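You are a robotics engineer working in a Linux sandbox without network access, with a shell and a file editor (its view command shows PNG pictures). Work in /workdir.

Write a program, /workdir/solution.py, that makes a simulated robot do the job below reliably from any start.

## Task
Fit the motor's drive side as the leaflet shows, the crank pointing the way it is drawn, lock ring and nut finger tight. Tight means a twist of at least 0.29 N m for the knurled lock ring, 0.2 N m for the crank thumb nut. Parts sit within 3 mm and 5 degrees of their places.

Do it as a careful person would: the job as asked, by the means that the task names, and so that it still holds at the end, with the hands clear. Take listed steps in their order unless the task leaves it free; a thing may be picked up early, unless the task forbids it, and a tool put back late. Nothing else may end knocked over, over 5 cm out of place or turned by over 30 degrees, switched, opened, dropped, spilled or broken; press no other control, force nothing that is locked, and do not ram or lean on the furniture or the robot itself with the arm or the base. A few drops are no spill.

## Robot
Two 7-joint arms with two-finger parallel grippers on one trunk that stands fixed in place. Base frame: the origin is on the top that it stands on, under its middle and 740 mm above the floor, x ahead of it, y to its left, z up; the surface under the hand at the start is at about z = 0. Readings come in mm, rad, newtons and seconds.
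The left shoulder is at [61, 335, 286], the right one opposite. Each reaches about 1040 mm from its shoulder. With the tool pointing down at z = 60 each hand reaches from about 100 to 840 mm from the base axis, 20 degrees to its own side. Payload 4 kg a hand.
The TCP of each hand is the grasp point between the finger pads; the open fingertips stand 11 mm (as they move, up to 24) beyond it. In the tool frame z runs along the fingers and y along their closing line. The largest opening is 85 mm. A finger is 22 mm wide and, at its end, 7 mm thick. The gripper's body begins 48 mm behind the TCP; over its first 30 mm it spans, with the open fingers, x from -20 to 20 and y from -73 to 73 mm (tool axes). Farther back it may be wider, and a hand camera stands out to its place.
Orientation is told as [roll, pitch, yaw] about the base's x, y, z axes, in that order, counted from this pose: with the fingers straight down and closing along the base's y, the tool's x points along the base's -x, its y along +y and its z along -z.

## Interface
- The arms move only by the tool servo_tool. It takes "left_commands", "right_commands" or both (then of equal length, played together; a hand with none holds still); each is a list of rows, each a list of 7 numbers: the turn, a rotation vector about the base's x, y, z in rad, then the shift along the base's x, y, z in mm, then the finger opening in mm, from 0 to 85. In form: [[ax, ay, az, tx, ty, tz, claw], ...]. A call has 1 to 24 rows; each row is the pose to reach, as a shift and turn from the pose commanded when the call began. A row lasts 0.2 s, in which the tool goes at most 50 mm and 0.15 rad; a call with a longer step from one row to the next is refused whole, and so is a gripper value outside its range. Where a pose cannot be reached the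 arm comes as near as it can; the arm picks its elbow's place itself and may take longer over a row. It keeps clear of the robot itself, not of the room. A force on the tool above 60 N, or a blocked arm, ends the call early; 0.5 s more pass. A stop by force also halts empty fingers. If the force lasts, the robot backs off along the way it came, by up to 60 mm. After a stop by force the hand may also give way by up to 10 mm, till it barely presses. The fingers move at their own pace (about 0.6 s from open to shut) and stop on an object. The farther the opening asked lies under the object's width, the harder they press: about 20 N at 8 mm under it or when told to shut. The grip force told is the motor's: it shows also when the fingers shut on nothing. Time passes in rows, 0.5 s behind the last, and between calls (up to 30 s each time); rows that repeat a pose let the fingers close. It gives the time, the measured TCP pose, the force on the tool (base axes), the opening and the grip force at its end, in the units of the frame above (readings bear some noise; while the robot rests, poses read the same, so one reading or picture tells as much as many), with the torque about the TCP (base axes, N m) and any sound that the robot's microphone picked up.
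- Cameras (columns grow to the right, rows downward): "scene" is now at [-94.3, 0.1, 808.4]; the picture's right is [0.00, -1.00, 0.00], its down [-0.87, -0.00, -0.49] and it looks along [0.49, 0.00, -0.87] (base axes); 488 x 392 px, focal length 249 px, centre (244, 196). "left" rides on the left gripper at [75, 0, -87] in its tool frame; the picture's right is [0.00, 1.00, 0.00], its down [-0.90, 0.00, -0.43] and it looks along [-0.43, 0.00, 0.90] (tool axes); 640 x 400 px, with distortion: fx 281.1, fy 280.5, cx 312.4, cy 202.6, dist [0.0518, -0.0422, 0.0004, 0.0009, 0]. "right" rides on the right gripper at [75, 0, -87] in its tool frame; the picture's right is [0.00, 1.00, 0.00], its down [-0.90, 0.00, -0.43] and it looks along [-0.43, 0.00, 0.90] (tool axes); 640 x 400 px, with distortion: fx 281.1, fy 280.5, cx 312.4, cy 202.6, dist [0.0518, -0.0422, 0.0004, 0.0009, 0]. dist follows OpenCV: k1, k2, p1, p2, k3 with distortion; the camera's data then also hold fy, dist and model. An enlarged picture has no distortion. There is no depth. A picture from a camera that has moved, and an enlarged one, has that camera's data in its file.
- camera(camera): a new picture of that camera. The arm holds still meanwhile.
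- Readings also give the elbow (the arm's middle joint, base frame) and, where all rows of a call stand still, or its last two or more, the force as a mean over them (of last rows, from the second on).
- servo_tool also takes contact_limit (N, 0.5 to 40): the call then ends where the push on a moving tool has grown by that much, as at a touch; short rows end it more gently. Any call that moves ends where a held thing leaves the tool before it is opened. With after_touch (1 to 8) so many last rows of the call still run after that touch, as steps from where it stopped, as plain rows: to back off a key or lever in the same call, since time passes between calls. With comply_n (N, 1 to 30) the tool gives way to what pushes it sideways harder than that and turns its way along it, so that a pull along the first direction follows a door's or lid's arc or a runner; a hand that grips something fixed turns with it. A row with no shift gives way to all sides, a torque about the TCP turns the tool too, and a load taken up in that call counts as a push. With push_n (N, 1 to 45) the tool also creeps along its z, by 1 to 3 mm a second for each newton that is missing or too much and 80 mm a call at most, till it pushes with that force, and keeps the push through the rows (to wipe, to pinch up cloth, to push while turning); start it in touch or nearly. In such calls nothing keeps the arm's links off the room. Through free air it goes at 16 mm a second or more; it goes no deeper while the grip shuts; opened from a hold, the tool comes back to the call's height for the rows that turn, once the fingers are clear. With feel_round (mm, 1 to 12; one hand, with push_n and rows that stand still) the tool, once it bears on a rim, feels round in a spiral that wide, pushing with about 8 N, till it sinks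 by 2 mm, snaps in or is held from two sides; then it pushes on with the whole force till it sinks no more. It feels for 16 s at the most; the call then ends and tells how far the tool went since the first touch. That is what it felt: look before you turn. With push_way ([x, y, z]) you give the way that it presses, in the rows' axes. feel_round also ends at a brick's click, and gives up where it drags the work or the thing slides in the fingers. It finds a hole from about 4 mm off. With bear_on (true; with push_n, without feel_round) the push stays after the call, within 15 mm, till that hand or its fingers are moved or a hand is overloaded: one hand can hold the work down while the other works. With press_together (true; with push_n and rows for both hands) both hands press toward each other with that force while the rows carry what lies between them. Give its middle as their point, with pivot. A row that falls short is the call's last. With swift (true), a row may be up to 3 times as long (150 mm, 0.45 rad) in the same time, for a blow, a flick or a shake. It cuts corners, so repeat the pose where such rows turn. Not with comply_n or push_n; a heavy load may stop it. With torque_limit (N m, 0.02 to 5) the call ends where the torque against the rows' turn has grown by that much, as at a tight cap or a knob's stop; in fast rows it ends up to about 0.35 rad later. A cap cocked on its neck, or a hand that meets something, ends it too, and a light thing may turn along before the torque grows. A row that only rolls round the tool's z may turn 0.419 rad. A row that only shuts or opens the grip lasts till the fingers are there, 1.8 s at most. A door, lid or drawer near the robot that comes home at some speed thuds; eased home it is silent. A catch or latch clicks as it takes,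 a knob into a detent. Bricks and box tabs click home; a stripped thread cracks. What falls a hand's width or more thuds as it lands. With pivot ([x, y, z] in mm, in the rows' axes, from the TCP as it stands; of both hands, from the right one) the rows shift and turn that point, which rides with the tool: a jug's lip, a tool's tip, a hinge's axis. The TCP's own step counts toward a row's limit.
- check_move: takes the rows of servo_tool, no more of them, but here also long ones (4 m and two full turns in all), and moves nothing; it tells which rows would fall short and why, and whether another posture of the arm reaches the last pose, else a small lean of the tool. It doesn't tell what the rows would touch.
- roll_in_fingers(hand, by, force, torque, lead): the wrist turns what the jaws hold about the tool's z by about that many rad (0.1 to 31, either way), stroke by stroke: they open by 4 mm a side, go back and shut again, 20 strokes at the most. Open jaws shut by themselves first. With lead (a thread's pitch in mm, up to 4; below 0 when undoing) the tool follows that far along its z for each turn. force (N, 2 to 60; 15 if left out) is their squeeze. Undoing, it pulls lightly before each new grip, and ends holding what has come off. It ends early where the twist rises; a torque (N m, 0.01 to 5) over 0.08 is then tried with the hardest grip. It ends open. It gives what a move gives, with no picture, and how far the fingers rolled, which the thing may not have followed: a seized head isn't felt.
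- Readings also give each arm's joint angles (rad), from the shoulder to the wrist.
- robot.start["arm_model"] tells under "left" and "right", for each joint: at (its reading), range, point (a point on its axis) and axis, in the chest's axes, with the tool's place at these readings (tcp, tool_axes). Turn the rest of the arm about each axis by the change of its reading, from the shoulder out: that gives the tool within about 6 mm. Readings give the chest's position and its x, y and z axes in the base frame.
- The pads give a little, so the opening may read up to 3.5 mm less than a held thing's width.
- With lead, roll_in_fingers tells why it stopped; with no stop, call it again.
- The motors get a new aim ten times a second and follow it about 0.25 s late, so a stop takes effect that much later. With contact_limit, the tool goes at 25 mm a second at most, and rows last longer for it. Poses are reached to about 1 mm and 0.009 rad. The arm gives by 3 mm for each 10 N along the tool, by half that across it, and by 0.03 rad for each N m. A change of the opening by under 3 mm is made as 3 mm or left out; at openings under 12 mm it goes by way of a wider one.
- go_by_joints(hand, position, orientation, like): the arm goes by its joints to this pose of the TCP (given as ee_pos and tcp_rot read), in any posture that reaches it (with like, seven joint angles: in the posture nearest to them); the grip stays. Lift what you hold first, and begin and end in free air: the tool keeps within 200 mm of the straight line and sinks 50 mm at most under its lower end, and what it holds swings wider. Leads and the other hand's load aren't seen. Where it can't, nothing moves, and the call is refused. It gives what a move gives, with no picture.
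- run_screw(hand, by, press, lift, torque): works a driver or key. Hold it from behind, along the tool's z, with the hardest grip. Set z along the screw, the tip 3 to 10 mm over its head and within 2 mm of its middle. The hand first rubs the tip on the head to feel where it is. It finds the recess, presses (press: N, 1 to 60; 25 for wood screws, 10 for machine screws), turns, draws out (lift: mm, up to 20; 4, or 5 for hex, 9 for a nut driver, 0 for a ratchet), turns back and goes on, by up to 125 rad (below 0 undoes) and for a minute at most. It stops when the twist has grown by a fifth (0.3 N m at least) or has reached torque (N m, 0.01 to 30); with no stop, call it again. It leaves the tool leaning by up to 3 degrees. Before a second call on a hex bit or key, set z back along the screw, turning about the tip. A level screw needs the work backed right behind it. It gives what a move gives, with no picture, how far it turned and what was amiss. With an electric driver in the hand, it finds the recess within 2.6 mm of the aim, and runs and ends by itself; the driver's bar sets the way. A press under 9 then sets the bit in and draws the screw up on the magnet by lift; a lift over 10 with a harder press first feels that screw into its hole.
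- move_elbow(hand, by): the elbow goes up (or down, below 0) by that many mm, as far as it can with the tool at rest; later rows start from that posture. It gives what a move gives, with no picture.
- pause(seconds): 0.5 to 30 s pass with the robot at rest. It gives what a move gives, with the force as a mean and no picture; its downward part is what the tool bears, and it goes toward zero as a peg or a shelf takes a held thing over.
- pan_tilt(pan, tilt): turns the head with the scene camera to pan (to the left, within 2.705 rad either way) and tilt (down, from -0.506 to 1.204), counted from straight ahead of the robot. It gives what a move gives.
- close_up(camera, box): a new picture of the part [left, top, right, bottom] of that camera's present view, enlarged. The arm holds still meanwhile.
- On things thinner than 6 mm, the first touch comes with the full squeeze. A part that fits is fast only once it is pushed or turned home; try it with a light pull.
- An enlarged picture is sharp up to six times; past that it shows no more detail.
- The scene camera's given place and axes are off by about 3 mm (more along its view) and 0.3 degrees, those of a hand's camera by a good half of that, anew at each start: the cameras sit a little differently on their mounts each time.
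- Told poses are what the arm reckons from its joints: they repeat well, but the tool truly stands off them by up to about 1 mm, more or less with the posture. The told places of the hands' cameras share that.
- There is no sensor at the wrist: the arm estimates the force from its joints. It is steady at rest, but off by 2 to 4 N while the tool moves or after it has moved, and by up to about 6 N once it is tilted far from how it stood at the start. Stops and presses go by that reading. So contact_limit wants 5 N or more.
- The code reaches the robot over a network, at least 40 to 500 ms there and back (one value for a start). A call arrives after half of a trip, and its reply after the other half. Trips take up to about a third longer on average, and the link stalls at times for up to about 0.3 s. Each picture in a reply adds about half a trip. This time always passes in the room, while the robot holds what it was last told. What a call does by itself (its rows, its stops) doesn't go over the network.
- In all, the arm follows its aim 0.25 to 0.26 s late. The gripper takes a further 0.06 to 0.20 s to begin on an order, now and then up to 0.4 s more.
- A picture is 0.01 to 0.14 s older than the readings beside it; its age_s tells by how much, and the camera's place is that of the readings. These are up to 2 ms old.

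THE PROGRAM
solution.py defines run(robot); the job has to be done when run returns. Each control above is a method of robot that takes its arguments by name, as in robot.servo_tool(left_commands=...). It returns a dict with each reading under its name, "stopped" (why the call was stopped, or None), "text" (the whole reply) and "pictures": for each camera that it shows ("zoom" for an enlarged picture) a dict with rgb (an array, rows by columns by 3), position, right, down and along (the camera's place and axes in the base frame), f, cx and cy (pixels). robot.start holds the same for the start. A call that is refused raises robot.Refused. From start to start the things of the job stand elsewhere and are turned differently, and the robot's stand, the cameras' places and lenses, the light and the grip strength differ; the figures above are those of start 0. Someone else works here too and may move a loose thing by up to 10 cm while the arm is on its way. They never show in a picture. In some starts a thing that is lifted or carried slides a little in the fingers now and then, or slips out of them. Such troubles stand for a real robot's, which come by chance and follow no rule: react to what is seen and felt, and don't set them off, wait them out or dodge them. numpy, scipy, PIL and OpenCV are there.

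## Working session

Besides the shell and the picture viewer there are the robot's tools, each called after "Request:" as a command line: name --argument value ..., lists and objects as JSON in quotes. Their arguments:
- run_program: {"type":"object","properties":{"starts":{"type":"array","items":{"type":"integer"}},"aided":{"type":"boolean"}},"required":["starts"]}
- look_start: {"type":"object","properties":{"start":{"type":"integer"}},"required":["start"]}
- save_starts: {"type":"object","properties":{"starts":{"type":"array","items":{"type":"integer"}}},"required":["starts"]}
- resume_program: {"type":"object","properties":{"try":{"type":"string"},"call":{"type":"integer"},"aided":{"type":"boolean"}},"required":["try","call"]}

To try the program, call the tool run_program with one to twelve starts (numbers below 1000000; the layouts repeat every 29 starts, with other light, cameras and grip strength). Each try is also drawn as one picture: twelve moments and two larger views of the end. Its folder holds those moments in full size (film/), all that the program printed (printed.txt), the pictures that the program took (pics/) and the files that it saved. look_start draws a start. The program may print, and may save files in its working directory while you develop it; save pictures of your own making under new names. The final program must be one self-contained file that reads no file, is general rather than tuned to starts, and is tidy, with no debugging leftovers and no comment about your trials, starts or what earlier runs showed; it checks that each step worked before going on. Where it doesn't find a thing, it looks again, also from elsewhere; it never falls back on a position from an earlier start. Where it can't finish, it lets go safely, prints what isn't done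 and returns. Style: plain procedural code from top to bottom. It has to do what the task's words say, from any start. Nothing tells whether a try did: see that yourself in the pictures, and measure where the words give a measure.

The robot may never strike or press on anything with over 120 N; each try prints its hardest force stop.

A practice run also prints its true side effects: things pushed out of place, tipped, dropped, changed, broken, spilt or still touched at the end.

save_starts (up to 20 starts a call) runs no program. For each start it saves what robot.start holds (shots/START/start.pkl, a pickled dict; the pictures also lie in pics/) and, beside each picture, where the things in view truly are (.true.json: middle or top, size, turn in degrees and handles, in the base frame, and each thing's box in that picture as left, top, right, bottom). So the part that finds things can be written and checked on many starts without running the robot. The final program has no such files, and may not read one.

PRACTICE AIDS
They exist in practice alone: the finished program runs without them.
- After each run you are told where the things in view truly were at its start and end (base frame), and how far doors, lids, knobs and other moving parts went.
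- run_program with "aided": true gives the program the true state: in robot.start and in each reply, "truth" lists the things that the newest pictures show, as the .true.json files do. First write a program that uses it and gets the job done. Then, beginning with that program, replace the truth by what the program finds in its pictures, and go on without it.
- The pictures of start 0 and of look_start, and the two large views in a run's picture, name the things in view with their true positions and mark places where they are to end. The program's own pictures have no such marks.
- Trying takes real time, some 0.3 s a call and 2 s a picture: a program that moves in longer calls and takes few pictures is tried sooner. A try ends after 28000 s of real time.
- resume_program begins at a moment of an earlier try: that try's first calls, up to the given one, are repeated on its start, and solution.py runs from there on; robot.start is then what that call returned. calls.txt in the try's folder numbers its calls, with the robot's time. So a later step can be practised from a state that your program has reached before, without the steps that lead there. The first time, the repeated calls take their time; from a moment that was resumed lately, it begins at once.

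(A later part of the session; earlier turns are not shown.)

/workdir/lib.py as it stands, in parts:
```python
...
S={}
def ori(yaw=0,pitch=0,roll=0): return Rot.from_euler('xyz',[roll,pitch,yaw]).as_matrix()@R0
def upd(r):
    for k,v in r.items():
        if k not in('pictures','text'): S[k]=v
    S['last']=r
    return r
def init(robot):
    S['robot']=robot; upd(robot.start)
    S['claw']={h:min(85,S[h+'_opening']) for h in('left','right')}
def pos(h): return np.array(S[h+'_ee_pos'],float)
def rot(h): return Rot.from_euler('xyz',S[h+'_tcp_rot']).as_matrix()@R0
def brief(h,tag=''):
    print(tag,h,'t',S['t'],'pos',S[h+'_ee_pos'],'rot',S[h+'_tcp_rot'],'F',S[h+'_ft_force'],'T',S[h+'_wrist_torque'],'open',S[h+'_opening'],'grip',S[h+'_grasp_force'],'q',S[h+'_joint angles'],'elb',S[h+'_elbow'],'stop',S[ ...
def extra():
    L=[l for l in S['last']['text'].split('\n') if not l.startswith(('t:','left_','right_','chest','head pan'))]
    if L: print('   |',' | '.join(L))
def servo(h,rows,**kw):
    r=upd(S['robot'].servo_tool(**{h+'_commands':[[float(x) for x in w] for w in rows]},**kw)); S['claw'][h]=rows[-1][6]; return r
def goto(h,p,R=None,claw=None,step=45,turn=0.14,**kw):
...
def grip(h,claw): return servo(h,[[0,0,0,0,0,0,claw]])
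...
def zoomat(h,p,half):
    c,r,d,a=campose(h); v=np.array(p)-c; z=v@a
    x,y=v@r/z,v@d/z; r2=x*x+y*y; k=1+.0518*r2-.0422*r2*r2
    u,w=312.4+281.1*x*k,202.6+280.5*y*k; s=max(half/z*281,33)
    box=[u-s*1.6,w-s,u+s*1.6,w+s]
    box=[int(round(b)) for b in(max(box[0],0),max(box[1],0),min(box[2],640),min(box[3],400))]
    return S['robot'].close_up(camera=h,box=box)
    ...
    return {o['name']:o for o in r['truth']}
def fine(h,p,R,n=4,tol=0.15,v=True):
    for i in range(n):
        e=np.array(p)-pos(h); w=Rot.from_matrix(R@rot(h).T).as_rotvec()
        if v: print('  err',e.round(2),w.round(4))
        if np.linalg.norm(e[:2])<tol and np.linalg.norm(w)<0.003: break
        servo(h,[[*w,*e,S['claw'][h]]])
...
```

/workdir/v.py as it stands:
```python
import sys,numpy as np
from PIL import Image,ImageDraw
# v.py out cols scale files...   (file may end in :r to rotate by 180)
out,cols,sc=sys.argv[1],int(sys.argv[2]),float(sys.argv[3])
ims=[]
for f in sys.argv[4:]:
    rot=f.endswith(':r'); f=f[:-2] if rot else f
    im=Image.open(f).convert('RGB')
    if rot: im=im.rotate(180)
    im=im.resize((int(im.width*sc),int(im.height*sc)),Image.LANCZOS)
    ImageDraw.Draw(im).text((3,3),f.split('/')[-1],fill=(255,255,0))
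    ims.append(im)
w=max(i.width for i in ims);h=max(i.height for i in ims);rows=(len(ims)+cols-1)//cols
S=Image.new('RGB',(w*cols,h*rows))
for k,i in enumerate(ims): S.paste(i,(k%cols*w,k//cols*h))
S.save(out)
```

View /workdir/pics/a.png

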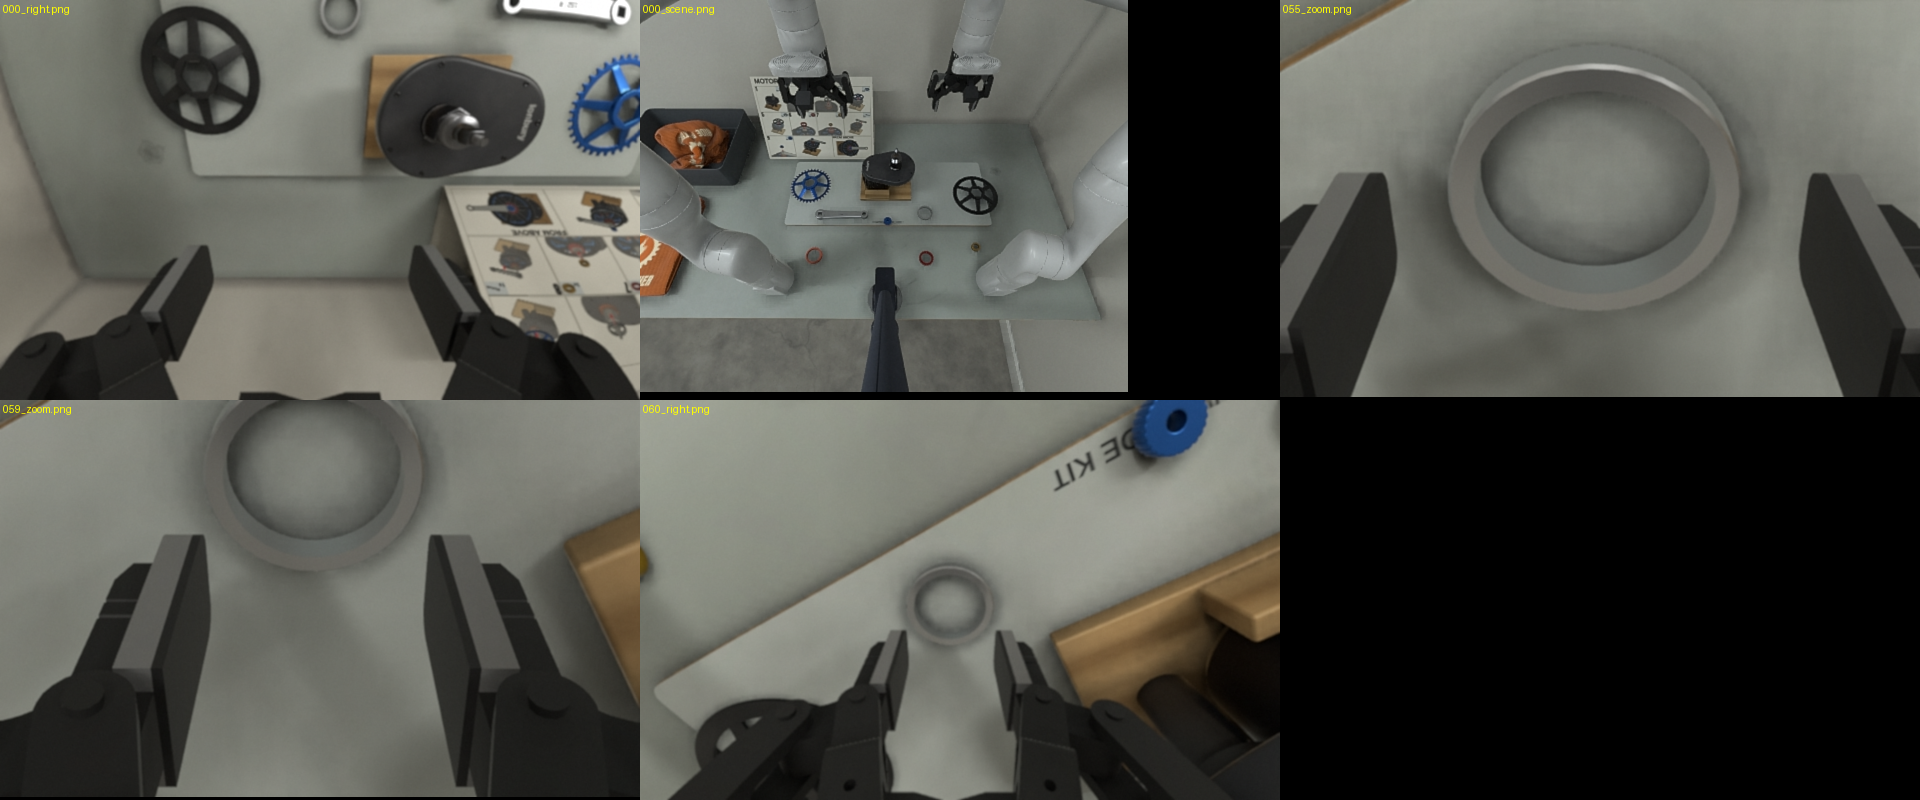

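```bash
cd /workdir; cat > e1.py <<'E'
def run(robot):
    init(robot); h='right'; R=ori(-1.0)
    goto(h,[405,-35,300],R,50)
    def show(t):
        r=S['last']; c=r.get('pictures',{})
        print(t,S['t'],pos(h),S[h+'_tcp_rot'],S[h+'_joint angles'],S[h+'_ft_force'],list(c))
    show('a')
    for i in range(3): servo(h,[[0,0,0,0,0,0,50]]); show('still')
    upd(robot.pause(seconds=1)); show('pause')
    for i in range(10): servo(h,[[0,0,0,0.2,0,0,50]]); show('x+.2')
    for i in range(6): servo(h,[[0,0,0,-0.2,0,0,50]]*3); show('x-.2')
    for i in range(4):
        servo(h,[[0,0,0,0,0,-5,50],[0,0,0,0,0,-10,50]]); show('z-10')
        servo(h,[[0,0,0,0,0,5,50],[0,0,0,0,0,10,50]]); show('z+10')
    for i in range(6):
        servo(h,[[0,0,0,0,0,-2,50]],contact_limit=5); show('z-2')
    print(S['last']['text'])
E
cat lib.py e1.py > solution.py
```

```text
(no output)
```

Request:
run_program --starts '[0]' --aided true

```text
start 0: the program ran to its end; ended at 46 s after 35 calls; force stops 0; side effects: none; picture: runs/006_start0/film.png
truly, at the start (base frame, mm): dust seal middle [134.0, 231.0, 5.0], turned -19.0 degrees; chainring spacer middle [285.0, -140.0, 14.0], turned -90.0 degrees; dished chainring middle [400.0, 279.0, 21.0], turned 87.0 degrees; chain guard middle [361.0, -331.0, 20.0], turned 120.0 degrees; spindle bush middle [165.0, -300.0, 5.0], turned 49.0 degrees; short crank middle [275.0, 151.0, 18.0], turned -90.0 degrees; knurled lock ring middle [127.0, -134.0, 6.0], turned -114.0 degrees; crank thumb nut middle [251.0, -9.0, 16.0], turned -114.0 degrees; cradled motor middle [405.0, -5.0, 113.0], turned -90.0 degrees; drive kit board middle [375.0, -10.0, 5.0], turned -90.0 degrees; motor leaflet middle [625.0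, 256.0, 133.0], turned -90.0 degrees
truly, at the end (base frame, mm): dust seal middle [134.0, 231.0, 5.0], turned -19.0 degrees; chainring spacer middle [285.0, -140.0, 14.0], turned -90.0 degrees; dished chainring middle [400.0, 279.0, 21.0], turned 87.0 degrees; chain guard middle [361.0, -331.0, 20.0], turned 120.0 degrees; spindle bush middle [165.0, -300.0, 5.0], turned 49.0 degrees; short crank middle [275.0, 151.0, 18.0], turned -90.0 degrees; knurled lock ring middle [127.0, -134.0, 6.0], turned -114.0 degrees; crank thumb nut middle [251.0, -9.0, 16.0], turned -114.0 degrees; cradled motor middle [405.0, -5.0, 113.0], turned -90.0 degrees; drive kit board middle [375.0, -10.0, 5.0], turned -90.0 degrees; motor leaflet middle [625.0, 256.0, 133.0], turned -90.0 degrees
0.2] []
z-10 29.5 [406.  -35.1 289.9] [-0.002, 0.002, -1.0] [0.269, 0.447, -0.668, 1.442, 0.276, 1.349, 1.19] [0.7, -0.8, -0.9] []
z+10 30.8 [405.9 -35.6 299.9] [0.0, 0.002, -1.0] [0.269, 0.438, -0.672, 1.419, 0.271, 1.375, 1.197] [0.7, -1.7, -1.2] []
z-10 32.1 [405.6 -35.5 289.9] [-0.002, 0.002, -1.0] [0.269, 0.445, -0.668, 1.445, 0.276, 1.347, 1.192] [0.5, -1.7, -0.9] []
z+10 33.4 [405.8 -34.6 300.4] [0.0, 0.002, -1.0] [0.271, 0.44, -0.67, 1.417, 0.271, 1.377, 1.197] [-0.1, -1.6, -0.2] []
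z-10 34.7 [405.6 -35.4 289.5] [-0.002, 0.002, -1.0] [0.269, 0.447, -0.667, 1.443, 0.276, 1.347, 1.192] [0.3, -0.5, 0.6] []
z+10 36.0 [405.5 -34.5 300.1] [0.0, 0.002, -1.0] [0.271, 0.44, -0.67, 1.419, 0.271, 1.377, 1.196] [-0.3, -0.9, -1.4] []
z-10 37.3 [405.6 -35.  289.7] [-0.002, 0.002, -1.0] [0.271, 0.447, -0.667, 1.443, 0.274, 1.347, 1.192] [-0.7, -0.5, 0.3] []
z+10 38.6 [405.7 -35.3 300.6] [0.0, 0.002, -1.0] [0.269, 0.438, -0.67, 1.419, 0.269, 1.377, 1.197] [-0.5, -1.8, -1.1] []
z-2 39.7 [405.8 -35.5 297.7] [-0.002, 0.002, -1.0] [0.271, 0.44, -0.668, 1.424, 0.271, 1.372, 1.196] [-0.4, -2.1, -1.0] []
z-2 40.8 [405.5 -35.3 295.8] [-0.002, 0.002, -1.0] [0.271, 0.442, -0.668, 1.429, 0.272, 1.365, 1.196] [-0.6, -2.6, 0.0] []
z-2 42.0 [405.5 -35.4 293.7] [-0.002, 0.002, -1.0] [0.271, 0.443, -0.667, 1.435, 0.272, 1.36, 1.194] [-0.2, -2.2, 0.3] []
z-2 43.2 [405.6 -35.3 291.8] [0.0, 0.002, -1.0] [0.271, 0.443, -0.667, 1.44, 0.274, 1.353, 1.194] [-0.5, -1.9, 0.4] []
z-2 44.3 [405.7 -35.3 289.7] [0.0, 0.002, -1.0] [0.271, 0.445, -0.667, 1.443, 0.274, 1.347, 1.192] [-1.1, -1.9, 0.0] []
z-2 45.4 [405.7 -35.3 287.7] [-0.002, 0.002, -1.0] [0.271, 0.447, -0.667, 1.449, 0.276, 1.342, 1.192] [-0.7, -1.8, 1.0] []
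t: 45.4
left_ee_pos: [348.2, 142.0, 407.9]
left_tcp_rot: [-0.002, -0.002, 0.002]
left_ft_force: [0.2, 0.0, 0.0]
left_wrist_torque: [-0.05, -0.03, 0.02]
left_opening: 85.2
left_grasp_force: 0.1
left_joint angles: [0.197, 0.087, -0.419, 1.452, 0.037, 1.606, 2.527]
left_elbow: [95.1, 328.8, 705.0]
right_ee_pos: [405.7, -35.3, 287.7]
right_tcp_rot: [-0.002, 0.002, -1.0]
right_ft_force: [-0.7, -1.8, 1.0]
right_wrist_torque: [0.28, -0.1, 0.06]
right_opening: 50.4
right_grasp_force: 0.1
right_joint angles: [0.271, 0.447, -0.667, 1.449, 0.276, 1.342, 1.192]
right_elbow: [234.0, -289.0, 667.1]
right joints allow a turn about the tool's z of: [4.712, -2.618]
chest position: [0.0, 0.2, 285.9]
chest axes: [[1.0, 0.0, 0.0], [0.0, 1.0, 0.0], [0.0, 0.0, 1.0]]
head pan, tilt: [0.002, 1.061]
```

```bash
cd /workdir; R=$(ls -d runs/*|tail -1); cut -c1-200 $R/printed.txt | head -24
```

```text
a 2.3 [405.3 -34.4 299.6] [0.0, 0.002, -1.0] [0.271, 0.44, -0.672, 1.419, 0.271, 1.377, 1.194] [0.3, -2.2, 0.1] []
still 3.5 [405.2 -35.5 299.4] [0.0, 0.002, -1.0] [0.269, 0.438, -0.672, 1.422, 0.271, 1.375, 1.196] [-0.1, -1.3, 0.4] []
still 4.6 [405.2 -35.4 299.3] [0.0, 0.002, -1.0] [0.269, 0.438, -0.672, 1.422, 0.271, 1.375, 1.196] [-0.1, -1.4, 0.5] []
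still 5.6 [405.2 -35.5 299.3] [0.0, 0.002, -1.0] [0.269, 0.438, -0.672, 1.422, 0.271, 1.375, 1.196] [-0.1, -1.1, 0.4] []
pause 7.6 [405.2 -35.5 299.3] [0.0, 0.002, -1.0] [0.269, 0.438, -0.672, 1.422, 0.271, 1.375, 1.196] [-0.1, -1.1, 0.5] []
x+.2 8.7 [405.2 -35.5 299.3] [0.0, 0.002, -1.0] [0.269, 0.438, -0.672, 1.422, 0.271, 1.375, 1.196] [0.0, -1.2, 0.5] []
x+.2 9.9 [405.2 -35.4 299.3] [0.0, 0.002, -1.0] [0.269, 0.438, -0.672, 1.422, 0.271, 1.375, 1.196] [0.1, -1.4, 0.4] []
x+.2 10.9 [405.2 -35.4 299.3] [0.0, 0.002, -1.0] [0.269, 0.438, -0.672, 1.422, 0.271, 1.375, 1.196] [0.0, -1.2, 0.5] []
x+.2 12.2 [406.4 -35.4 299.6] [0.0, 0.002, -1.0] [0.269, 0.44, -0.672, 1.419, 0.271, 1.377, 1.197] [-0.8, -1.4, 0.3] []
x+.2 13.3 [405.9 -35.4 299.8] [0.0, 0.002, -1.0] [0.269, 0.44, -0.672, 1.419, 0.271, 1.377, 1.196] [-0.7, -1.3, 0.3] []
x+.2 14.5 [405.9 -35.4 299.7] [0.0, 0.002, -1.0] [0.269, 0.44, -0.672, 1.419, 0.271, 1.377, 1.196] [-0.8, -1.2, 0.3] []
x+.2 15.6 [406.6 -35.3 299.7] [-0.002, 0.002, -1.0] [0.269, 0.442, -0.672, 1.417, 0.271, 1.377, 1.197] [-0.3, -1.0, -0.2] []
x+.2 16.8 [406.4 -35.3 299.9] [0.0, 0.002, -1.0] [0.269, 0.44, -0.672, 1.417, 0.271, 1.377, 1.197] [-0.2, -1.0, 0.0] []
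x+.2 17.9 [406.4 -35.3 299.8] [0.0, 0.002, -1.0] [0.269, 0.442, -0.672, 1.417, 0.271, 1.377, 1.197] [-0.2, -1.1, -0.2] []
x+.2 18.9 [407.5 -35.2 299.8] [-0.002, 0.002, -1.0] [0.269, 0.443, -0.67, 1.415, 0.272, 1.379, 1.197] [-0.1, -1.0, 0.0] []
x-.2 20.4 [407.4 -35.1 299.8] [0.0, 0.002, -1.0] [0.269, 0.443, -0.67, 1.415, 0.272, 1.379, 1.197] [-0.1, -1.0, -0.2] []
x-.2 22.0 [406.4 -35.1 299.8] [0.0, 0.002, -1.0] [0.269, 0.44, -0.672, 1.417, 0.271, 1.377, 1.197] [0.4, -1.4, 0.2] []
x-.2 23.5 [406.4 -35.1 299.8] [0.0, 0.002, -1.0] [0.269, 0.442, -0.672, 1.417, 0.271, 1.377, 1.197] [0.3, -1.4, 0.1] []
x-.2 25.1 [406.5 -35.1 299.8] [0.0, 0.002, -1.0] [0.269, 0.442, -0.672, 1.417, 0.271, 1.377, 1.197] [0.4, -1.4, 0.2] []
x-.2 26.6 [406.5 -35.1 299.8] [0.0, 0.002, -1.0] [0.269, 0.442, -0.672, 1.417, 0.271, 1.377, 1.197] [0.4, -1.5, 0.3] []
x-.2 28.2 [406.5 -35.1 299.8] [0.0, 0.002, -1.0] [0.269, 0.442, -0.672, 1.417, 0.271, 1.377, 1.197] [0.3, -1.5, 0.2] []
z-10 29.5 [406.  -35.1 289.9] [-0.002, 0.002, -1.0] [0.269, 0.447, -0.668, 1.442, 0.276, 1.349, 1.19] [0.7, -0.8, -0.9] []
z+10 30.8 [405.9 -35.6 299.9] [0.0, 0.002, -1.0] [0.269, 0.438, -0.672, 1.419, 0.271, 1.375, 1.197] [0.7, -1.7, -1.2] []
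z-10 32.1 [405.6 -35.5 289.9] [-0.002, 0.002, -1.0] [0.269, 0.445, -0.668, 1.445, 0.276, 1.347, 1.192] [0.5, -1.7, -0.9] []
```

```bash
cd /workdir; python3 - <<'E'
s=open('lib.py').read()
s=s[:s.index('def fine')]+'''
def fine(h,p,R,n=3,tol=0.35):
    goto(h,p,R)
    for i in range(n):
        servo(h,[[0,0,0,0,0,0,S['claw'][h]]])
        e=np.array(p)-pos(h); w=Rot.from_matrix(R@rot(h).T).as_rotvec()
        if np.linalg.norm(e[:2])<tol and abs(e[2])<0.6 and np.linalg.norm(w)<0.006: break
        servo(h,[[*(w*.8),*(e*.8),S['claw'][h]]])
def down(h,d,lim=5,step=2,**kw):
    n=int(min(24,np.ceil(d/step)))
    return servo(h,[[0,0,0,0,0,-d*(i+1)/n,S['claw'][h]] for i in range(n)],contact_limit=lim,**kw)
def ext(w): return np.interp(w,[0,10,27,40,55,70,85],[24,24.2,23.6,22.4,20,16.1,10.9])
def sh(h,tag=''): print(tag,pos(h),S[h+'_tcp_rot'],'F',S[h+'_ft_force'],'T',S[h+'_wrist_torque'],S[h+'_opening'],S[h+'_grasp_force'],(S['stopped'] or '')[:70])
'''
open('lib.py','w').write(s)
E
cat > e1.py <<'E'
def run(robot):
    init(robot); h='right'; R=ori(-0.5)
    goto(h,[285,-140,300],R,70); fine(h,[285,-140,9+ext(52)+1],R); grip(h,40); sh(h); extra()
    goto(h,[285,-140,80],R); sh(h); zoomat(h,pos(h)-[0,0,15],35); robot.camera(camera=h)
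    R=ori(-np.pi/2)
    goto(h,[285,-140,260],R); goto(h,[405.5,-35.5,260],R); fine(h,[405.5,-35.5,186],R);sh(h); zoomat(h,pos(h)-[0,0,5],35)
    for d in [(0,0),(1,0),(-1,0),(0,1),(0,-1),(2,0),(-2,0),(0,2),(0,-2)]:
        fine(h,[405.5+d[0],-35.5+d[1],186],R); sh(h,str(d))
        down(h,13,5,1.1); sh(h,'   ')
    zoomat(h,pos(h)-[0,0,5],35)
E
cat lib.py e1.py > solution.py; cat > last.sh <<'E'
R=$(ls -d runs/*|tail -1); cut -c1-${2:-220} $R/printed.txt | head -${1:-60}
E
```

```text
(no output)
```

Request:
run_program --starts '[0]'

```text
start 0: the program ran to its end; ended at 106 s after 74 calls; force stops 0; side effects: drive spacer is still touched; picture: runs/007_start0/film.png
truly, at the start (base frame, mm): dust seal middle [134.0, 231.0, 5.0], turned -19.0 degrees; chainring spacer middle [285.0, -140.0, 14.0], turned -90.0 degrees; dished chainring middle [400.0, 279.0, 21.0], turned 87.0 degrees; chain guard middle [361.0, -331.0, 20.0], turned 120.0 degrees; spindle bush middle [165.0, -300.0, 5.0], turned 49.0 degrees; short crank middle [275.0, 151.0, 18.0], turned -90.0 degrees; knurled lock ring middle [127.0, -134.0, 6.0], turned -114.0 degrees; crank thumb nut middle [251.0, -9.0, 16.0], turned -114.0 degrees; cradled motor middle [405.0, -5.0, 113.0], turned -90.0 degrees; drive kit board middle [375.0, -10.0, 5.0], turned -90.0 degrees; motor leaflet middle [625.0, 256.0, 133.0], turned -90.0 degrees
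truly, at the end (base frame, mm): dust seal middle [134.0, 231.0, 5.0], turned -19.0 degrees; chainring spacer middle [405.0, -36.0, 162.0], turned -154.0 degrees; dished chainring middle [400.0, 279.0, 21.0], turned 87.0 degrees; chain guard middle [361.0, -331.0, 20.0], turned 120.0 degrees; spindle bush middle [165.0, -300.0, 5.0], turned 49.0 degrees; short crank middle [275.0, 151.0, 18.0], turned -90.0 degrees; knurled lock ring middle [127.0, -134.0, 6.0], turned -114.0 degrees; crank thumb nut middle [251.0, -9.0, 16.0], turned -114.0 degrees; cradled motor middle [405.0, -6.0, 113.0], turned -90.0 degrees; drive kit board middle [375.0, -10.0, 5.0], turned -90.0 degrees; motor leaflet middle [625.0, 256.0, 133.0], turned -90.0 degrees
 [ 285.1 -140.1   30.6] [-0.002, 0.0, -0.504] F [-0.3, -1.7, -0.1] T [0.28, -0.1, -0.04] 52.0 19.5 
   | right joints allow a turn about the tool's z of: [6.283, -2.443]
 [ 285.5 -140.1   80.7] [0.002, -0.002, -0.496] F [-1.1, -1.1, -0.7] T [0.08, -0.36, -0.08] 52.0 20.2 
 [405.3 -35.3 186. ] [-0.002, -0.002, -1.571] F [-0.5, -0.3, -0.1] T [-0.02, -0.12, 0.02] 52.0 20.0 
(0, 0) [405.5 -35.3 186.3] [-0.002, -0.002, -1.571] F [-0.3, -0.6, 0.2] T [0.02, -0.09, 0.03] 52.0 19.5 
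    [405.7 -35.2 173.2] [-0.002, -0.002, -1.571] F [-0.7, -0.6, 0.3] T [0.01, -0.24, -0.06] 52.0 20.1 
(1, 0) [406.6 -35.7 186.3] [-0.002, 0.0, -1.571] F [-0.9, -1.0, -0.4] T [0.13, -0.25, 0.03] 52.0 19.8 
    [405.9 -35.5 173. ] [-0.006, -0.002, -1.571] F [-3.0, -0.9, 1.2] T [0.09, -0.05, -0.08] 52.0 20.2 
(-1, 0) [404.6 -35.6 186.5] [0.004, -0.002, -1.571] F [-1.0, -0.6, -2.0] T [0.09, -0.2, -0.14] 52.0 19.4 
    [404.9 -35.2 173.5] [0.003, 0.005, -1.571] F [-0.6, -1.2, -0.8] T [0.16, -0.13, 0.0] 52.0 19.8 
(0, 1) [405.5 -34.2 185.6] [0.004, -0.002, -1.571] F [0.1, -1.2, -1.3] T [0.19, -0.09, 0.01] 52.0 20.1 
    [405.1 -35.6 173.6] [0.002, -0.005, -1.573] F [-0.4, -2.9, 2.5] T [0.13, 0.03, 0.0] 52.0 20.2 
(0, -1) [405.3 -37.2 186.2] [0.0, -0.004, -1.571] F [-0.3, 1.2, 0.8] T [0.06, -0.01, -0.27] 52.0 19.7 
    [405.1 -35.6 175.1] [0.002, -0.004, -1.571] F [-0.9, -0.4, 0.4] T [0.12, -0.19, -0.03] 52.0 20.0 stopped in row 12 (right hand): the force on the tool changed by as mu
(2, 0) [408.1 -35.1 185.2] [0.0, -0.009, -1.571] F [-1.0, -3.2, -0.3] T [0.27, -0.22, -0.02] 52.0 19.7 
    [407.5 -34.8 183.6] [0.0, -0.005, -1.571] F [-1.1, -1.7, -0.4] T [0.31, -0.13, -0.06] 52.0 19.0 stopped in row 5 (right hand): the force on the tool changed by as muc
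(-2, 0) [403.6 -35.3 186. ] [0.0, 0.002, -1.571] F [0.0, -2.3, -1.3] T [0.4, -0.1, -0.05] 52.0 19.7 
    [404.4 -35.6 173.4] [0.0, 0.002, -1.571] F [-0.4, -1.5, -0.6] T [0.11, -0.2, -0.07] 52.0 19.9 
(0, 2) [404.5 -33.2 186.4] [0.0, 0.002, -1.571] F [-0.9, -0.9, -0.7] T [0.14, -0.16, -0.11] 52.0 19.9 
    [405.4 -34.  175.7] [0.0, 0.002, -1.573] F [-0.2, -3.5, 1.2] T [0.07, -0.13, 0.04] 52.0 20.1 stopped in row 12 (right hand): the force on the tool changed by as mu
(0, -2) [405.1 -35.9 186.1] [-0.005, 0.003, -1.569] F [-0.7, 7.6, -3.3] T [0.4, -0.02, -0.08] 52.0 20.3 
    [405.2 -38.4 178.5] [-0.005, 0.0, -1.569] F [-1.7, 0.1, -0.2] T [0.08, -0.29, -0.07] 52.0 20.0 stopped in row 10 (right hand): the force on the tool changed by as mu
```

```bash
cd /workdir; sh last.sh 8; R=$(ls -d runs/*|tail -1); python3 v.py pics/a.png 2 1.2 $(ls $R/pics/*.png | tail -4)
```

```text
 [ 285.1 -140.1   30.6] [-0.002, 0.0, -0.504] F [-0.3, -1.7, -0.1] T [0.28, -0.1, -0.04] 52.0 19.5 
   | right joints allow a turn about the tool's z of: [6.283, -2.443]
 [ 285.5 -140.1   80.7] [0.002, -0.002, -0.496] F [-1.1, -1.1, -0.7] T [0.08, -0.36, -0.08] 52.0 20.2 
 [405.3 -35.3 186. ] [-0.002, -0.002, -1.571] F [-0.5, -0.3, -0.1] T [-0.02, -0.12, 0.02] 52.0 20.0 
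(0, 0) [405.5 -35.3 186.3] [-0.002, -0.002, -1.571] F [-0.3, -0.6, 0.2] T [0.02, -0.09, 0.03] 52.0 19.5 
    [405.7 -35.2 173.2] [-0.002, -0.002, -1.571] F [-0.7, -0.6, 0.3] T [0.01, -0.24, -0.06] 52.0 20.1 
(1, 0) [406.6 -35.7 186.3] [-0.002, 0.0, -1.571] F [-0.9, -1.0, -0.4] T [0.13, -0.25, 0.03] 52.0 19.8 
    [405.9 -35.5 173. ] [-0.006, -0.002, -1.571] F [-3.0, -0.9, 1.2] T [0.09, -0.05, -0.08] 52.0 20.2 
```

View /workdir/pics/a.png

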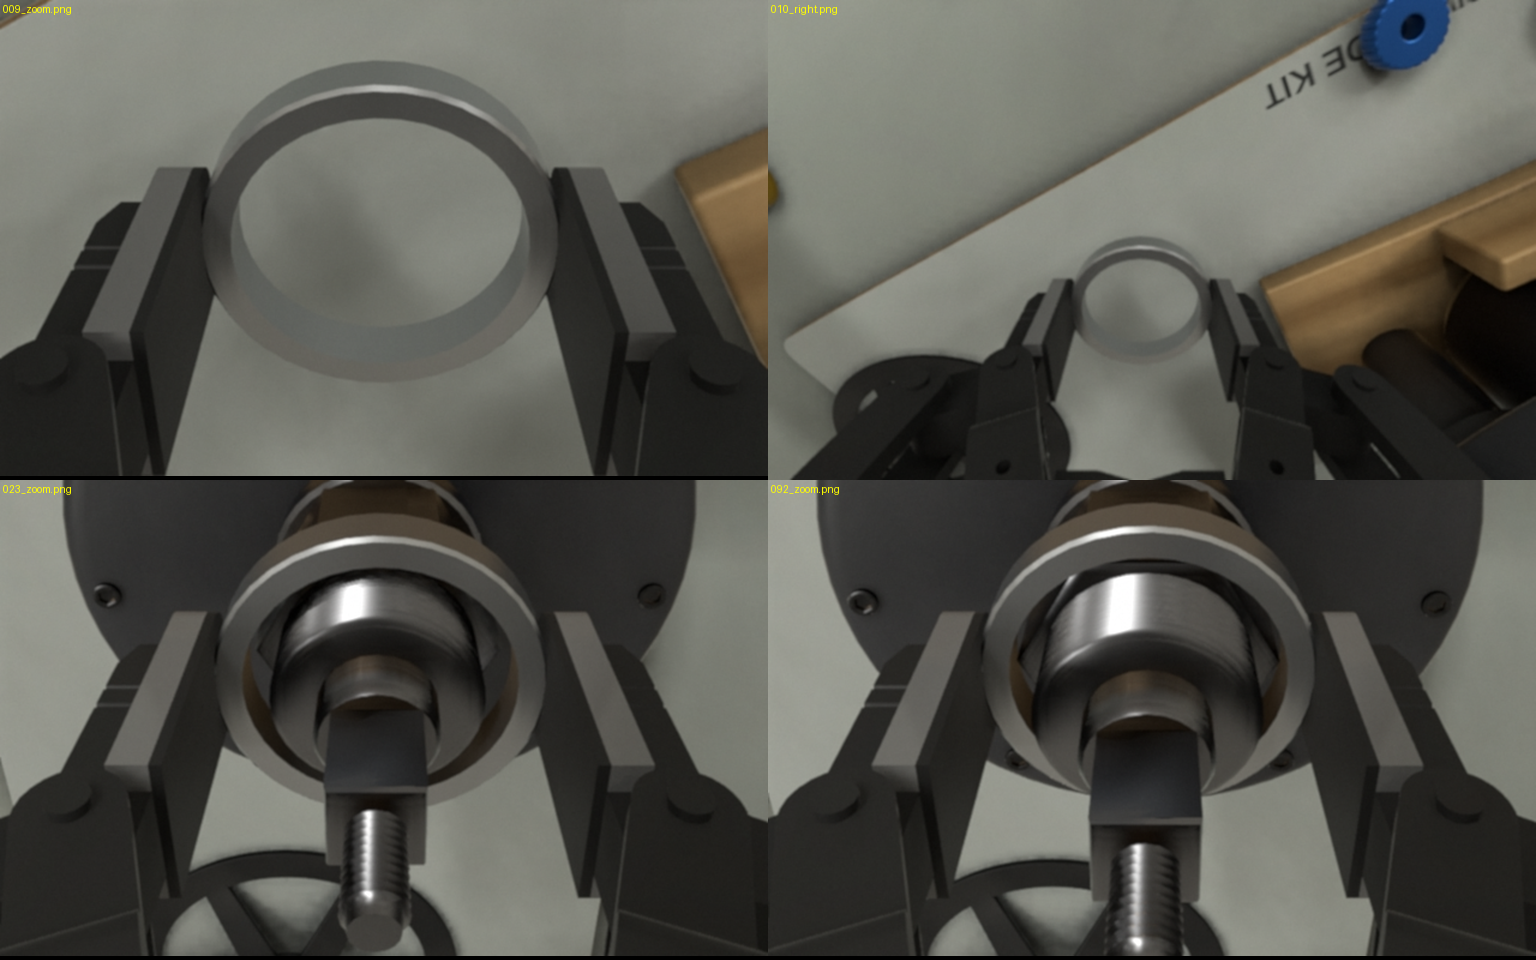

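```bash
cd /workdir; cat >> lib.py <<'E'
def yaw(h): return S[h+'_tcp_rot'][2]
def turn_to(h,p,y0,y1,claw=None):
    p0=pos(h); n=int(max(1,np.ceil(abs(y1-y0)/2.5)))
    for i in range(1,n+1): goto(h,p0+(np.array(p)-p0)*i/n,ori(y0+(y1-y0)*i/n),claw)
D=np.pi/180
SP=np.array([405.2,-35.4,0])
E
cat > e1.py <<'E'
def run(robot):
    init(robot); h='right'
    goto('left',[400,330,400],ori(0.6)); brief('left')
    R=ori(-0.2)
    goto(h,[300,0,300],R,70); goto(h,[170,200,200],R); brief(h); extra(); fine(h,[134,231,ext(52)+1],R); brief(h); extra(); grip(h,40); sh(h); extra()
    goto(h,[134,231,80],R); sh(h); zoomat(h,pos(h)-[0,0,15],35)
    R=ori(-np.pi/2)
    goto(h,[250,100,260],R); goto(h,SP+[0,0,260],R); fine(h,SP+[0,0,186],R);sh(h)
    down(h,28,8,1.2); sh(h,'seal down'); zoomat(h,pos(h)-[0,0,5],35)
    grip(h,66); extra(); goto(h,SP+[0,0,260],R); zoomat(h,SP+[0,0,150],45)
    R=ori(-0.5)
    goto(h,[285,-140,260],R,70); fine(h,[285,-140,9+ext(52)+1],R); grip(h,40); sh(h)
    R=ori(-np.pi/2)
    goto(h,[285,-140,260]); goto(h,SP+[0,0,260],R); fine(h,SP+[0,0,186],R)
    down(h,15,8,1.2); sh(h,'spacer down')
    grip(h,66); extra(); goto(h,SP+[0,0,260],R); zoomat(h,SP+[0,0,150],45)
    goto(h,[330,-250,330],R); brief(h)
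    h='left'
    goto(h,[330,279,200],ori(0.3,-0.5)); goto(h,[330,279,70],ori(0.3,-0.7)); brief(h); extra(); zoomat(h,[400,279,25],50)
    goto(h,[330,279,200],ori(0.3,-0.5))
    R=ori(87*D)
    goto(h,[400,279,150],R,62); fine(h,[400,279,60],R); brief(h); down(h,25,5,1.1); sh(h,'hub'); zoomat(h,[400,279,30],50)
E
cat lib.py e1.py > solution.py
```

```text
(no output)
```

Request:
run_program --starts '[0]'

```text
start 0: the program crashed; ended at 12 s after 6 calls; force stops 0; side effects: none; picture: runs/008_start0/film.png
truly, at the start (base frame, mm): dust seal middle [134.0, 231.0, 5.0], turned -19.0 degrees; chainring spacer middle [285.0, -140.0, 14.0], turned -90.0 degrees; dished chainring middle [400.0, 279.0, 21.0], turned 87.0 degrees; chain guard middle [361.0, -331.0, 20.0], turned 120.0 degrees; spindle bush middle [165.0, -300.0, 5.0], turned 49.0 degrees; short crank middle [275.0, 151.0, 18.0], turned -90.0 degrees; knurled lock ring middle [127.0, -134.0, 6.0], turned -114.0 degrees; crank thumb nut middle [251.0, -9.0, 16.0], turned -114.0 degrees; cradled motor middle [405.0, -5.0, 113.0], turned -90.0 degrees; drive kit board middle [375.0, -10.0, 5.0], turned -90.0 degrees; motor leaflet middle [625.0, 256.0, 133.0], turned -90.0 degrees
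truly, at the end (base frame, mm): dust seal middle [134.0, 231.0, 5.0], turned -19.0 degrees; chainring spacer middle [285.0, -140.0, 14.0], turned -90.0 degrees; dished chainring middle [400.0, 279.0, 21.0], turned 87.0 degrees; chain guard middle [361.0, -331.0, 20.0], turned 120.0 degrees; spindle bush middle [165.0, -300.0, 5.0], turned 49.0 degrees; short crank middle [275.0, 151.0, 18.0], turned -90.0 degrees; knurled lock ring middle [127.0, -134.0, 6.0], turned -114.0 degrees; crank thumb nut middle [251.0, -9.0, 16.0], turned -114.0 degrees; drive kit board middle [375.0, -10.0, 5.0], turned -90.0 degrees; cradled motor middle [405.0, -5.0, 113.0], turned -90.0 degrees; motor leaflet middle [625.0, 256.0, 133.0], turned -90.0 degrees
 left t 2.5 pos [400.1, 329.4, 399.6] rot [-0.002, 0.0, 0.599] F [1.3, 0.9, 0.1] T [-0.29, 0.12, 0.08] open 85.2 grip 0.1 q [-0.12, 0.065, -0.127, 1.496, 0.007, 1.581, 2.538] elb [86.0, 339.0, 706.0] stop None
 right t 7.5 pos [171.0, 199.8, 200.2] rot [0.002, 0.002, -0.201] F [0.4, -1.6, 0.2] T [0.27, -0.13, -0.08] open 70.3 grip 0.1 q [0.977, 0.752, -0.749, 1.297, 0.504, 1.281, 1.213] elb [224.9, -98.0, 596.0] stop None
   | right joints allow a turn about the tool's z of: [5.061, -2.094]
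Traceback (most recent call last):
  File "solution.py", line 68, in run
    goto(h,[300,0,300],R,70); goto(h,[170,200,200],R); brief(h); extra(); fine(h,[134,231,ext(52)+1],R); brief(h); extra(); grip(h,40); sh(h); extra()
                                                                          ~~~~^^^^^^^^^^^^^^^^^^^^^^^^^
  File "solution.py", line 52, in fine
    servo(h,[[*(w*.8),*(e*.8),S['claw'][h]]])
    ~~~~~^^^^^^^^^^^^^^^^^^^^^^^^^^^^^^^^^^^^
  File "solution.py", line 22, in servo
    r=upd(S['robot'].servo_tool(**{h+'_commands':[[float(x) for x in w] for w in rows]},**kw)); S['claw'][h]=rows[-1][6]; return r
          ~~~~~~~~~~~~~~~~~~~~~^^^^^^^^^^^^^^^^^^^^^^^^^^^^^^^^^^^^^^^^^^^^^^^^^^^^^^^^^^^^^^
Refused: row 1 steps farther than a row can; nothing moved
```

```bash
cd /workdir; sh last.sh 12 260; R=$(ls -d runs/*|tail -1); python3 v.py pics/a.png 3 1 $(ls $R/pics/*zoom.png | tail -6)
```

```text
 left t 2.5 pos [400.1, 329.4, 399.6] rot [-0.002, 0.0, 0.599] F [1.3, 0.9, 0.1] T [-0.29, 0.12, 0.08] open 85.2 grip 0.1 q [-0.12, 0.065, -0.127, 1.496, 0.007, 1.581, 2.538] elb [86.0, 339.0, 706.0] stop None
 right t 7.5 pos [171.0, 199.8, 200.2] rot [0.002, 0.002, -0.201] F [0.4, -1.6, 0.2] T [0.27, -0.13, -0.08] open 70.3 grip 0.1 q [0.977, 0.752, -0.749, 1.297, 0.504, 1.281, 1.213] elb [224.9, -98.0, 596.0] stop None
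   | right joints allow a turn about the tool's z of: [5.061, -2.094]
Traceback (most recent call last):
  File "solution.py", line 68, in run
    goto(h,[300,0,300],R,70); goto(h,[170,200,200],R); brief(h); extra(); fine(h,[134,231,ext(52)+1],R); brief(h); extra(); grip(h,40); sh(h); extra()
                                                                          ~~~~^^^^^^^^^^^^^^^^^^^^^^^^^
  File "solution.py", line 52, in finels: cannot access 'runs/008_start0/pics/*zoom.png': No such file or directory
Traceback (most recent call last):
  File "/workdir/v.py", line 13, in <module>
    w=max(i.width for i in ims);h=max(i.height for i in ims);rows=(len(ims)+cols-1)//cols
ValueError: max() iterable argument is empty
```

View /workdir/pics/a.png

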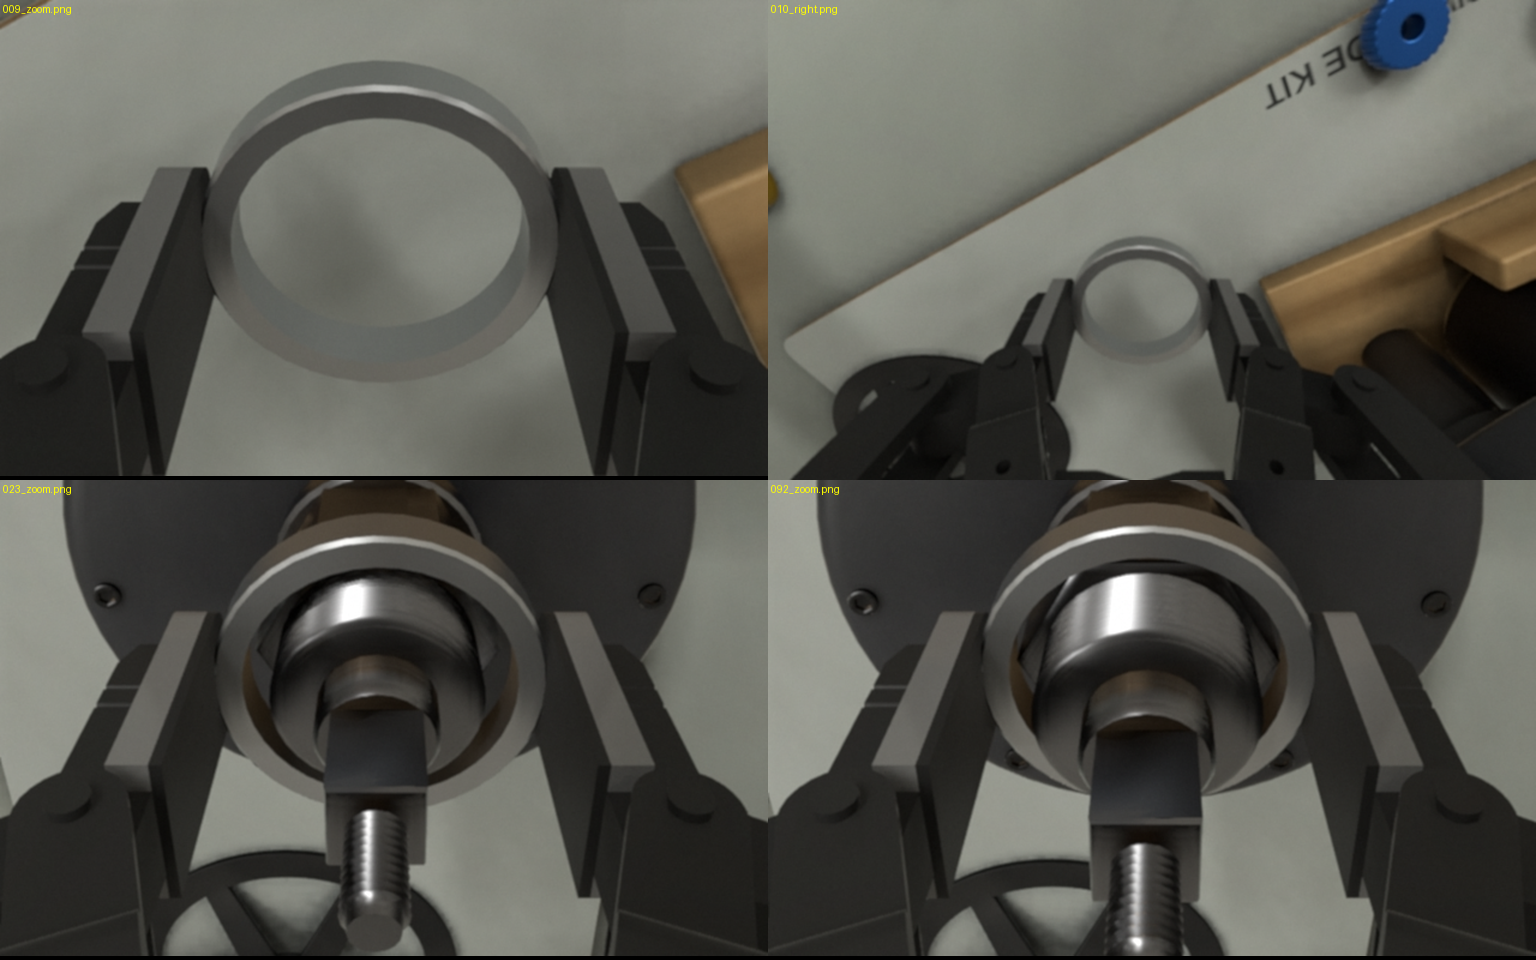

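```bash
cd /workdir; cat >> lib.py <<'E'
def chk(h,poses,claw=70):
    rows=[[*Rot.from_matrix(R@rot(h).T).as_rotvec(),*(np.array(p)-pos(h)),claw] for p,R in poses]
    return S['robot'].check_move(**{h+'_commands':[[float(x) for x in w] for w in rows]})
E
cat > e1.py <<'E'
def run(robot):
    init(robot); h='right'
    goto('left',[400,330,400],ori(0.6))
    goto(h,[300,0,300],ori(-0.2),70); goto(h,[170,200,200],ori(-0.2))
    for y in (-0.2,-0.8,-1.5,-2.4,-3,0.6,1.0):
        r=chk(h,[([134,231,150],ori(y)),([134,231,21],ori(y))]); print(y,r['text'][:400])
    print(r.keys())
    goto(h,[134,231,21],ori(-0.2)); brief(h); extra()
    goto(h,[170,200,200],ori(-0.2));goto(h,[330,-250,330],ori(-0.2))
    h='left'
    goto(h,[330,100,200],ori(1.2)); brief(h)
    for y in (0.5,1.0,2.2):
      for t in (0.3,0.5):
        R=Rot.from_euler('z',y).as_matrix()@ori(0,-t)
        r=chk(h,[([200,150,150],R),([134,231,21],R)]); print(y,t,r['text'][:400])
E
cat lib.py e1.py > solution.py
```

```text
(no output)
```

Request:
run_program --starts '[0]' --aided true

```text
start 0: the program ran to its end; ended at 22 s after 20 calls; force stops 0; side effects: none; picture: runs/009_start0/film.png
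truly, at the start (base frame, mm): dust seal middle [134.0, 231.0, 5.0], turned -19.0 degrees; chainring spacer middle [285.0, -140.0, 14.0], turned -90.0 degrees; dished chainring middle [400.0, 279.0, 21.0], turned 87.0 degrees; chain guard middle [361.0, -331.0, 20.0], turned 120.0 degrees; spindle bush middle [165.0, -300.0, 5.0], turned 49.0 degrees; short crank middle [275.0, 151.0, 18.0], turned -90.0 degrees; knurled lock ring middle [127.0, -134.0, 6.0], turned -114.0 degrees; crank thumb nut middle [251.0, -9.0, 16.0], turned -114.0 degrees; cradled motor middle [405.0, -5.0, 113.0], turned -90.0 degrees; drive kit board middle [375.0, -10.0, 5.0], turned -90.0 degrees; motor leaflet middle [625.0, 256.0, 133.0], turned -90.0 degrees
truly, at the end (base frame, mm): dust seal middle [134.0, 231.0, 5.0], turned -19.0 degrees; chainring spacer middle [285.0, -140.0, 14.0], turned -90.0 degrees; dished chainring middle [400.0, 279.0, 21.0], turned 87.0 degrees; chain guard middle [361.0, -331.0, 20.0], turned 120.0 degrees; spindle bush middle [165.0, -300.0, 5.0], turned 49.0 degrees; short crank middle [275.0, 151.0, 18.0], turned -90.0 degrees; knurled lock ring middle [127.0, -134.0, 6.0], turned -114.0 degrees; crank thumb nut middle [251.0, -9.0, 16.0], turned -114.0 degrees; cradled motor middle [405.0, -5.0, 113.0], turned -90.0 degrees; drive kit board middle [375.0, -10.0, 5.0], turned -90.0 degrees; motor leaflet middle [625.0, 256.0, 133.0], turned -90.0 degrees
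s)
-3 right hand would fall short: row 1, 2 (row 1: the arm would meet the other arm; short by 59.0 mm and 2.374 rad; another posture of the arm reaches the last pose)
0.6 right hand would fall short: row 1 (row 1: the arm would meet the other arm; short by 8.0 mm and 0.087 rad; another posture of the arm reaches the last pose)
1.0 right hand would fall short: row 1 (row 1: the arm would meet the other arm; short by 8.0 mm and 0.14 rad; another posture of the arm reaches the last pose)
dict_keys(['stopped', 'text', 'right hand would fall short', 'truth', 'pictures'])
 right t 11.1 pos [146.3, 220.9, 79.3] rot [0.005, -0.002, -0.203] F [0.0, -1.7, -1.1] T [0.25, -0.01, -0.03] open 70.3 grip 0.0 q [1.07, 0.918, -0.661, 1.388, 0.606, 1.035, 1.091] elb [225.0, -42.0, 545.0] stop None
   | right hand out of reach, approached as far as the arm can: row 4 (row 4: the arm would meet the other arm; short by 23.0 mm and 0.0 rad) | right joints allow a turn about the tool's z of: [0.0, -2.269]
 left t 18.7 pos [329.4, 99.9, 200.0] rot [0.005, -0.002, 1.201] F [0.3, -0.5, 0.1] T [-0.04, 0.18, -0.03] open 85.2 grip 0.0 q [0.562, 0.251, -0.173, 1.95, 0.052, 0.949, 1.18] elb [150.9, 279.0, 694.0] stop None
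0.5 0.3 left hand would fall short: row 2 (row 2: joint 4 at its end (1 is at the shoulder); short by 120.0 mm and 0.0 rad; no clear posture reaches the last pose from here; it does with the tool turned by [0.14, 0.489, 0.105] rad about the base axes)
0.5 0.5 left hand would fall short: row 2 (row 2: joint 4 at its end (1 is at the shoulder); short by 103.0 mm and 0.0 rad; no clear posture reaches the last pose from here; it does with the tool turned by [0.209, 0.105, 0.122] rad about the base axes)
1.0 0.3 left hand would fall short: row 2 (row 2: joint 4 at its end (1 is at the shoulder); short by 79.0 mm and 0.0 rad; no clear posture reaches the last pose from here; it does with the tool turned by [0.14, 0.209, 0.07] rad about the base axes)
1.0 0.5 left hand would fall short: row 2 (row 2: joint 4 at its end (1 is at the shoulder); short by 27.0 mm and 0.0 rad; no clear posture reaches the last pose from here; it does with the tool turned by [0.122, 0.192, 0.122] rad about the base axes)
2.2 0.3 left hand would fall short: row 2 (row 2: joint 4 at its end (1 is at the shoulder); short by 30.0 mm and 0.0 rad; no clear posture reaches the last pose from here; it does with the tool turned by [0.052, 0.244, 0.052] rad about the base axes)
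2.2 0.5 every row is in reach
```

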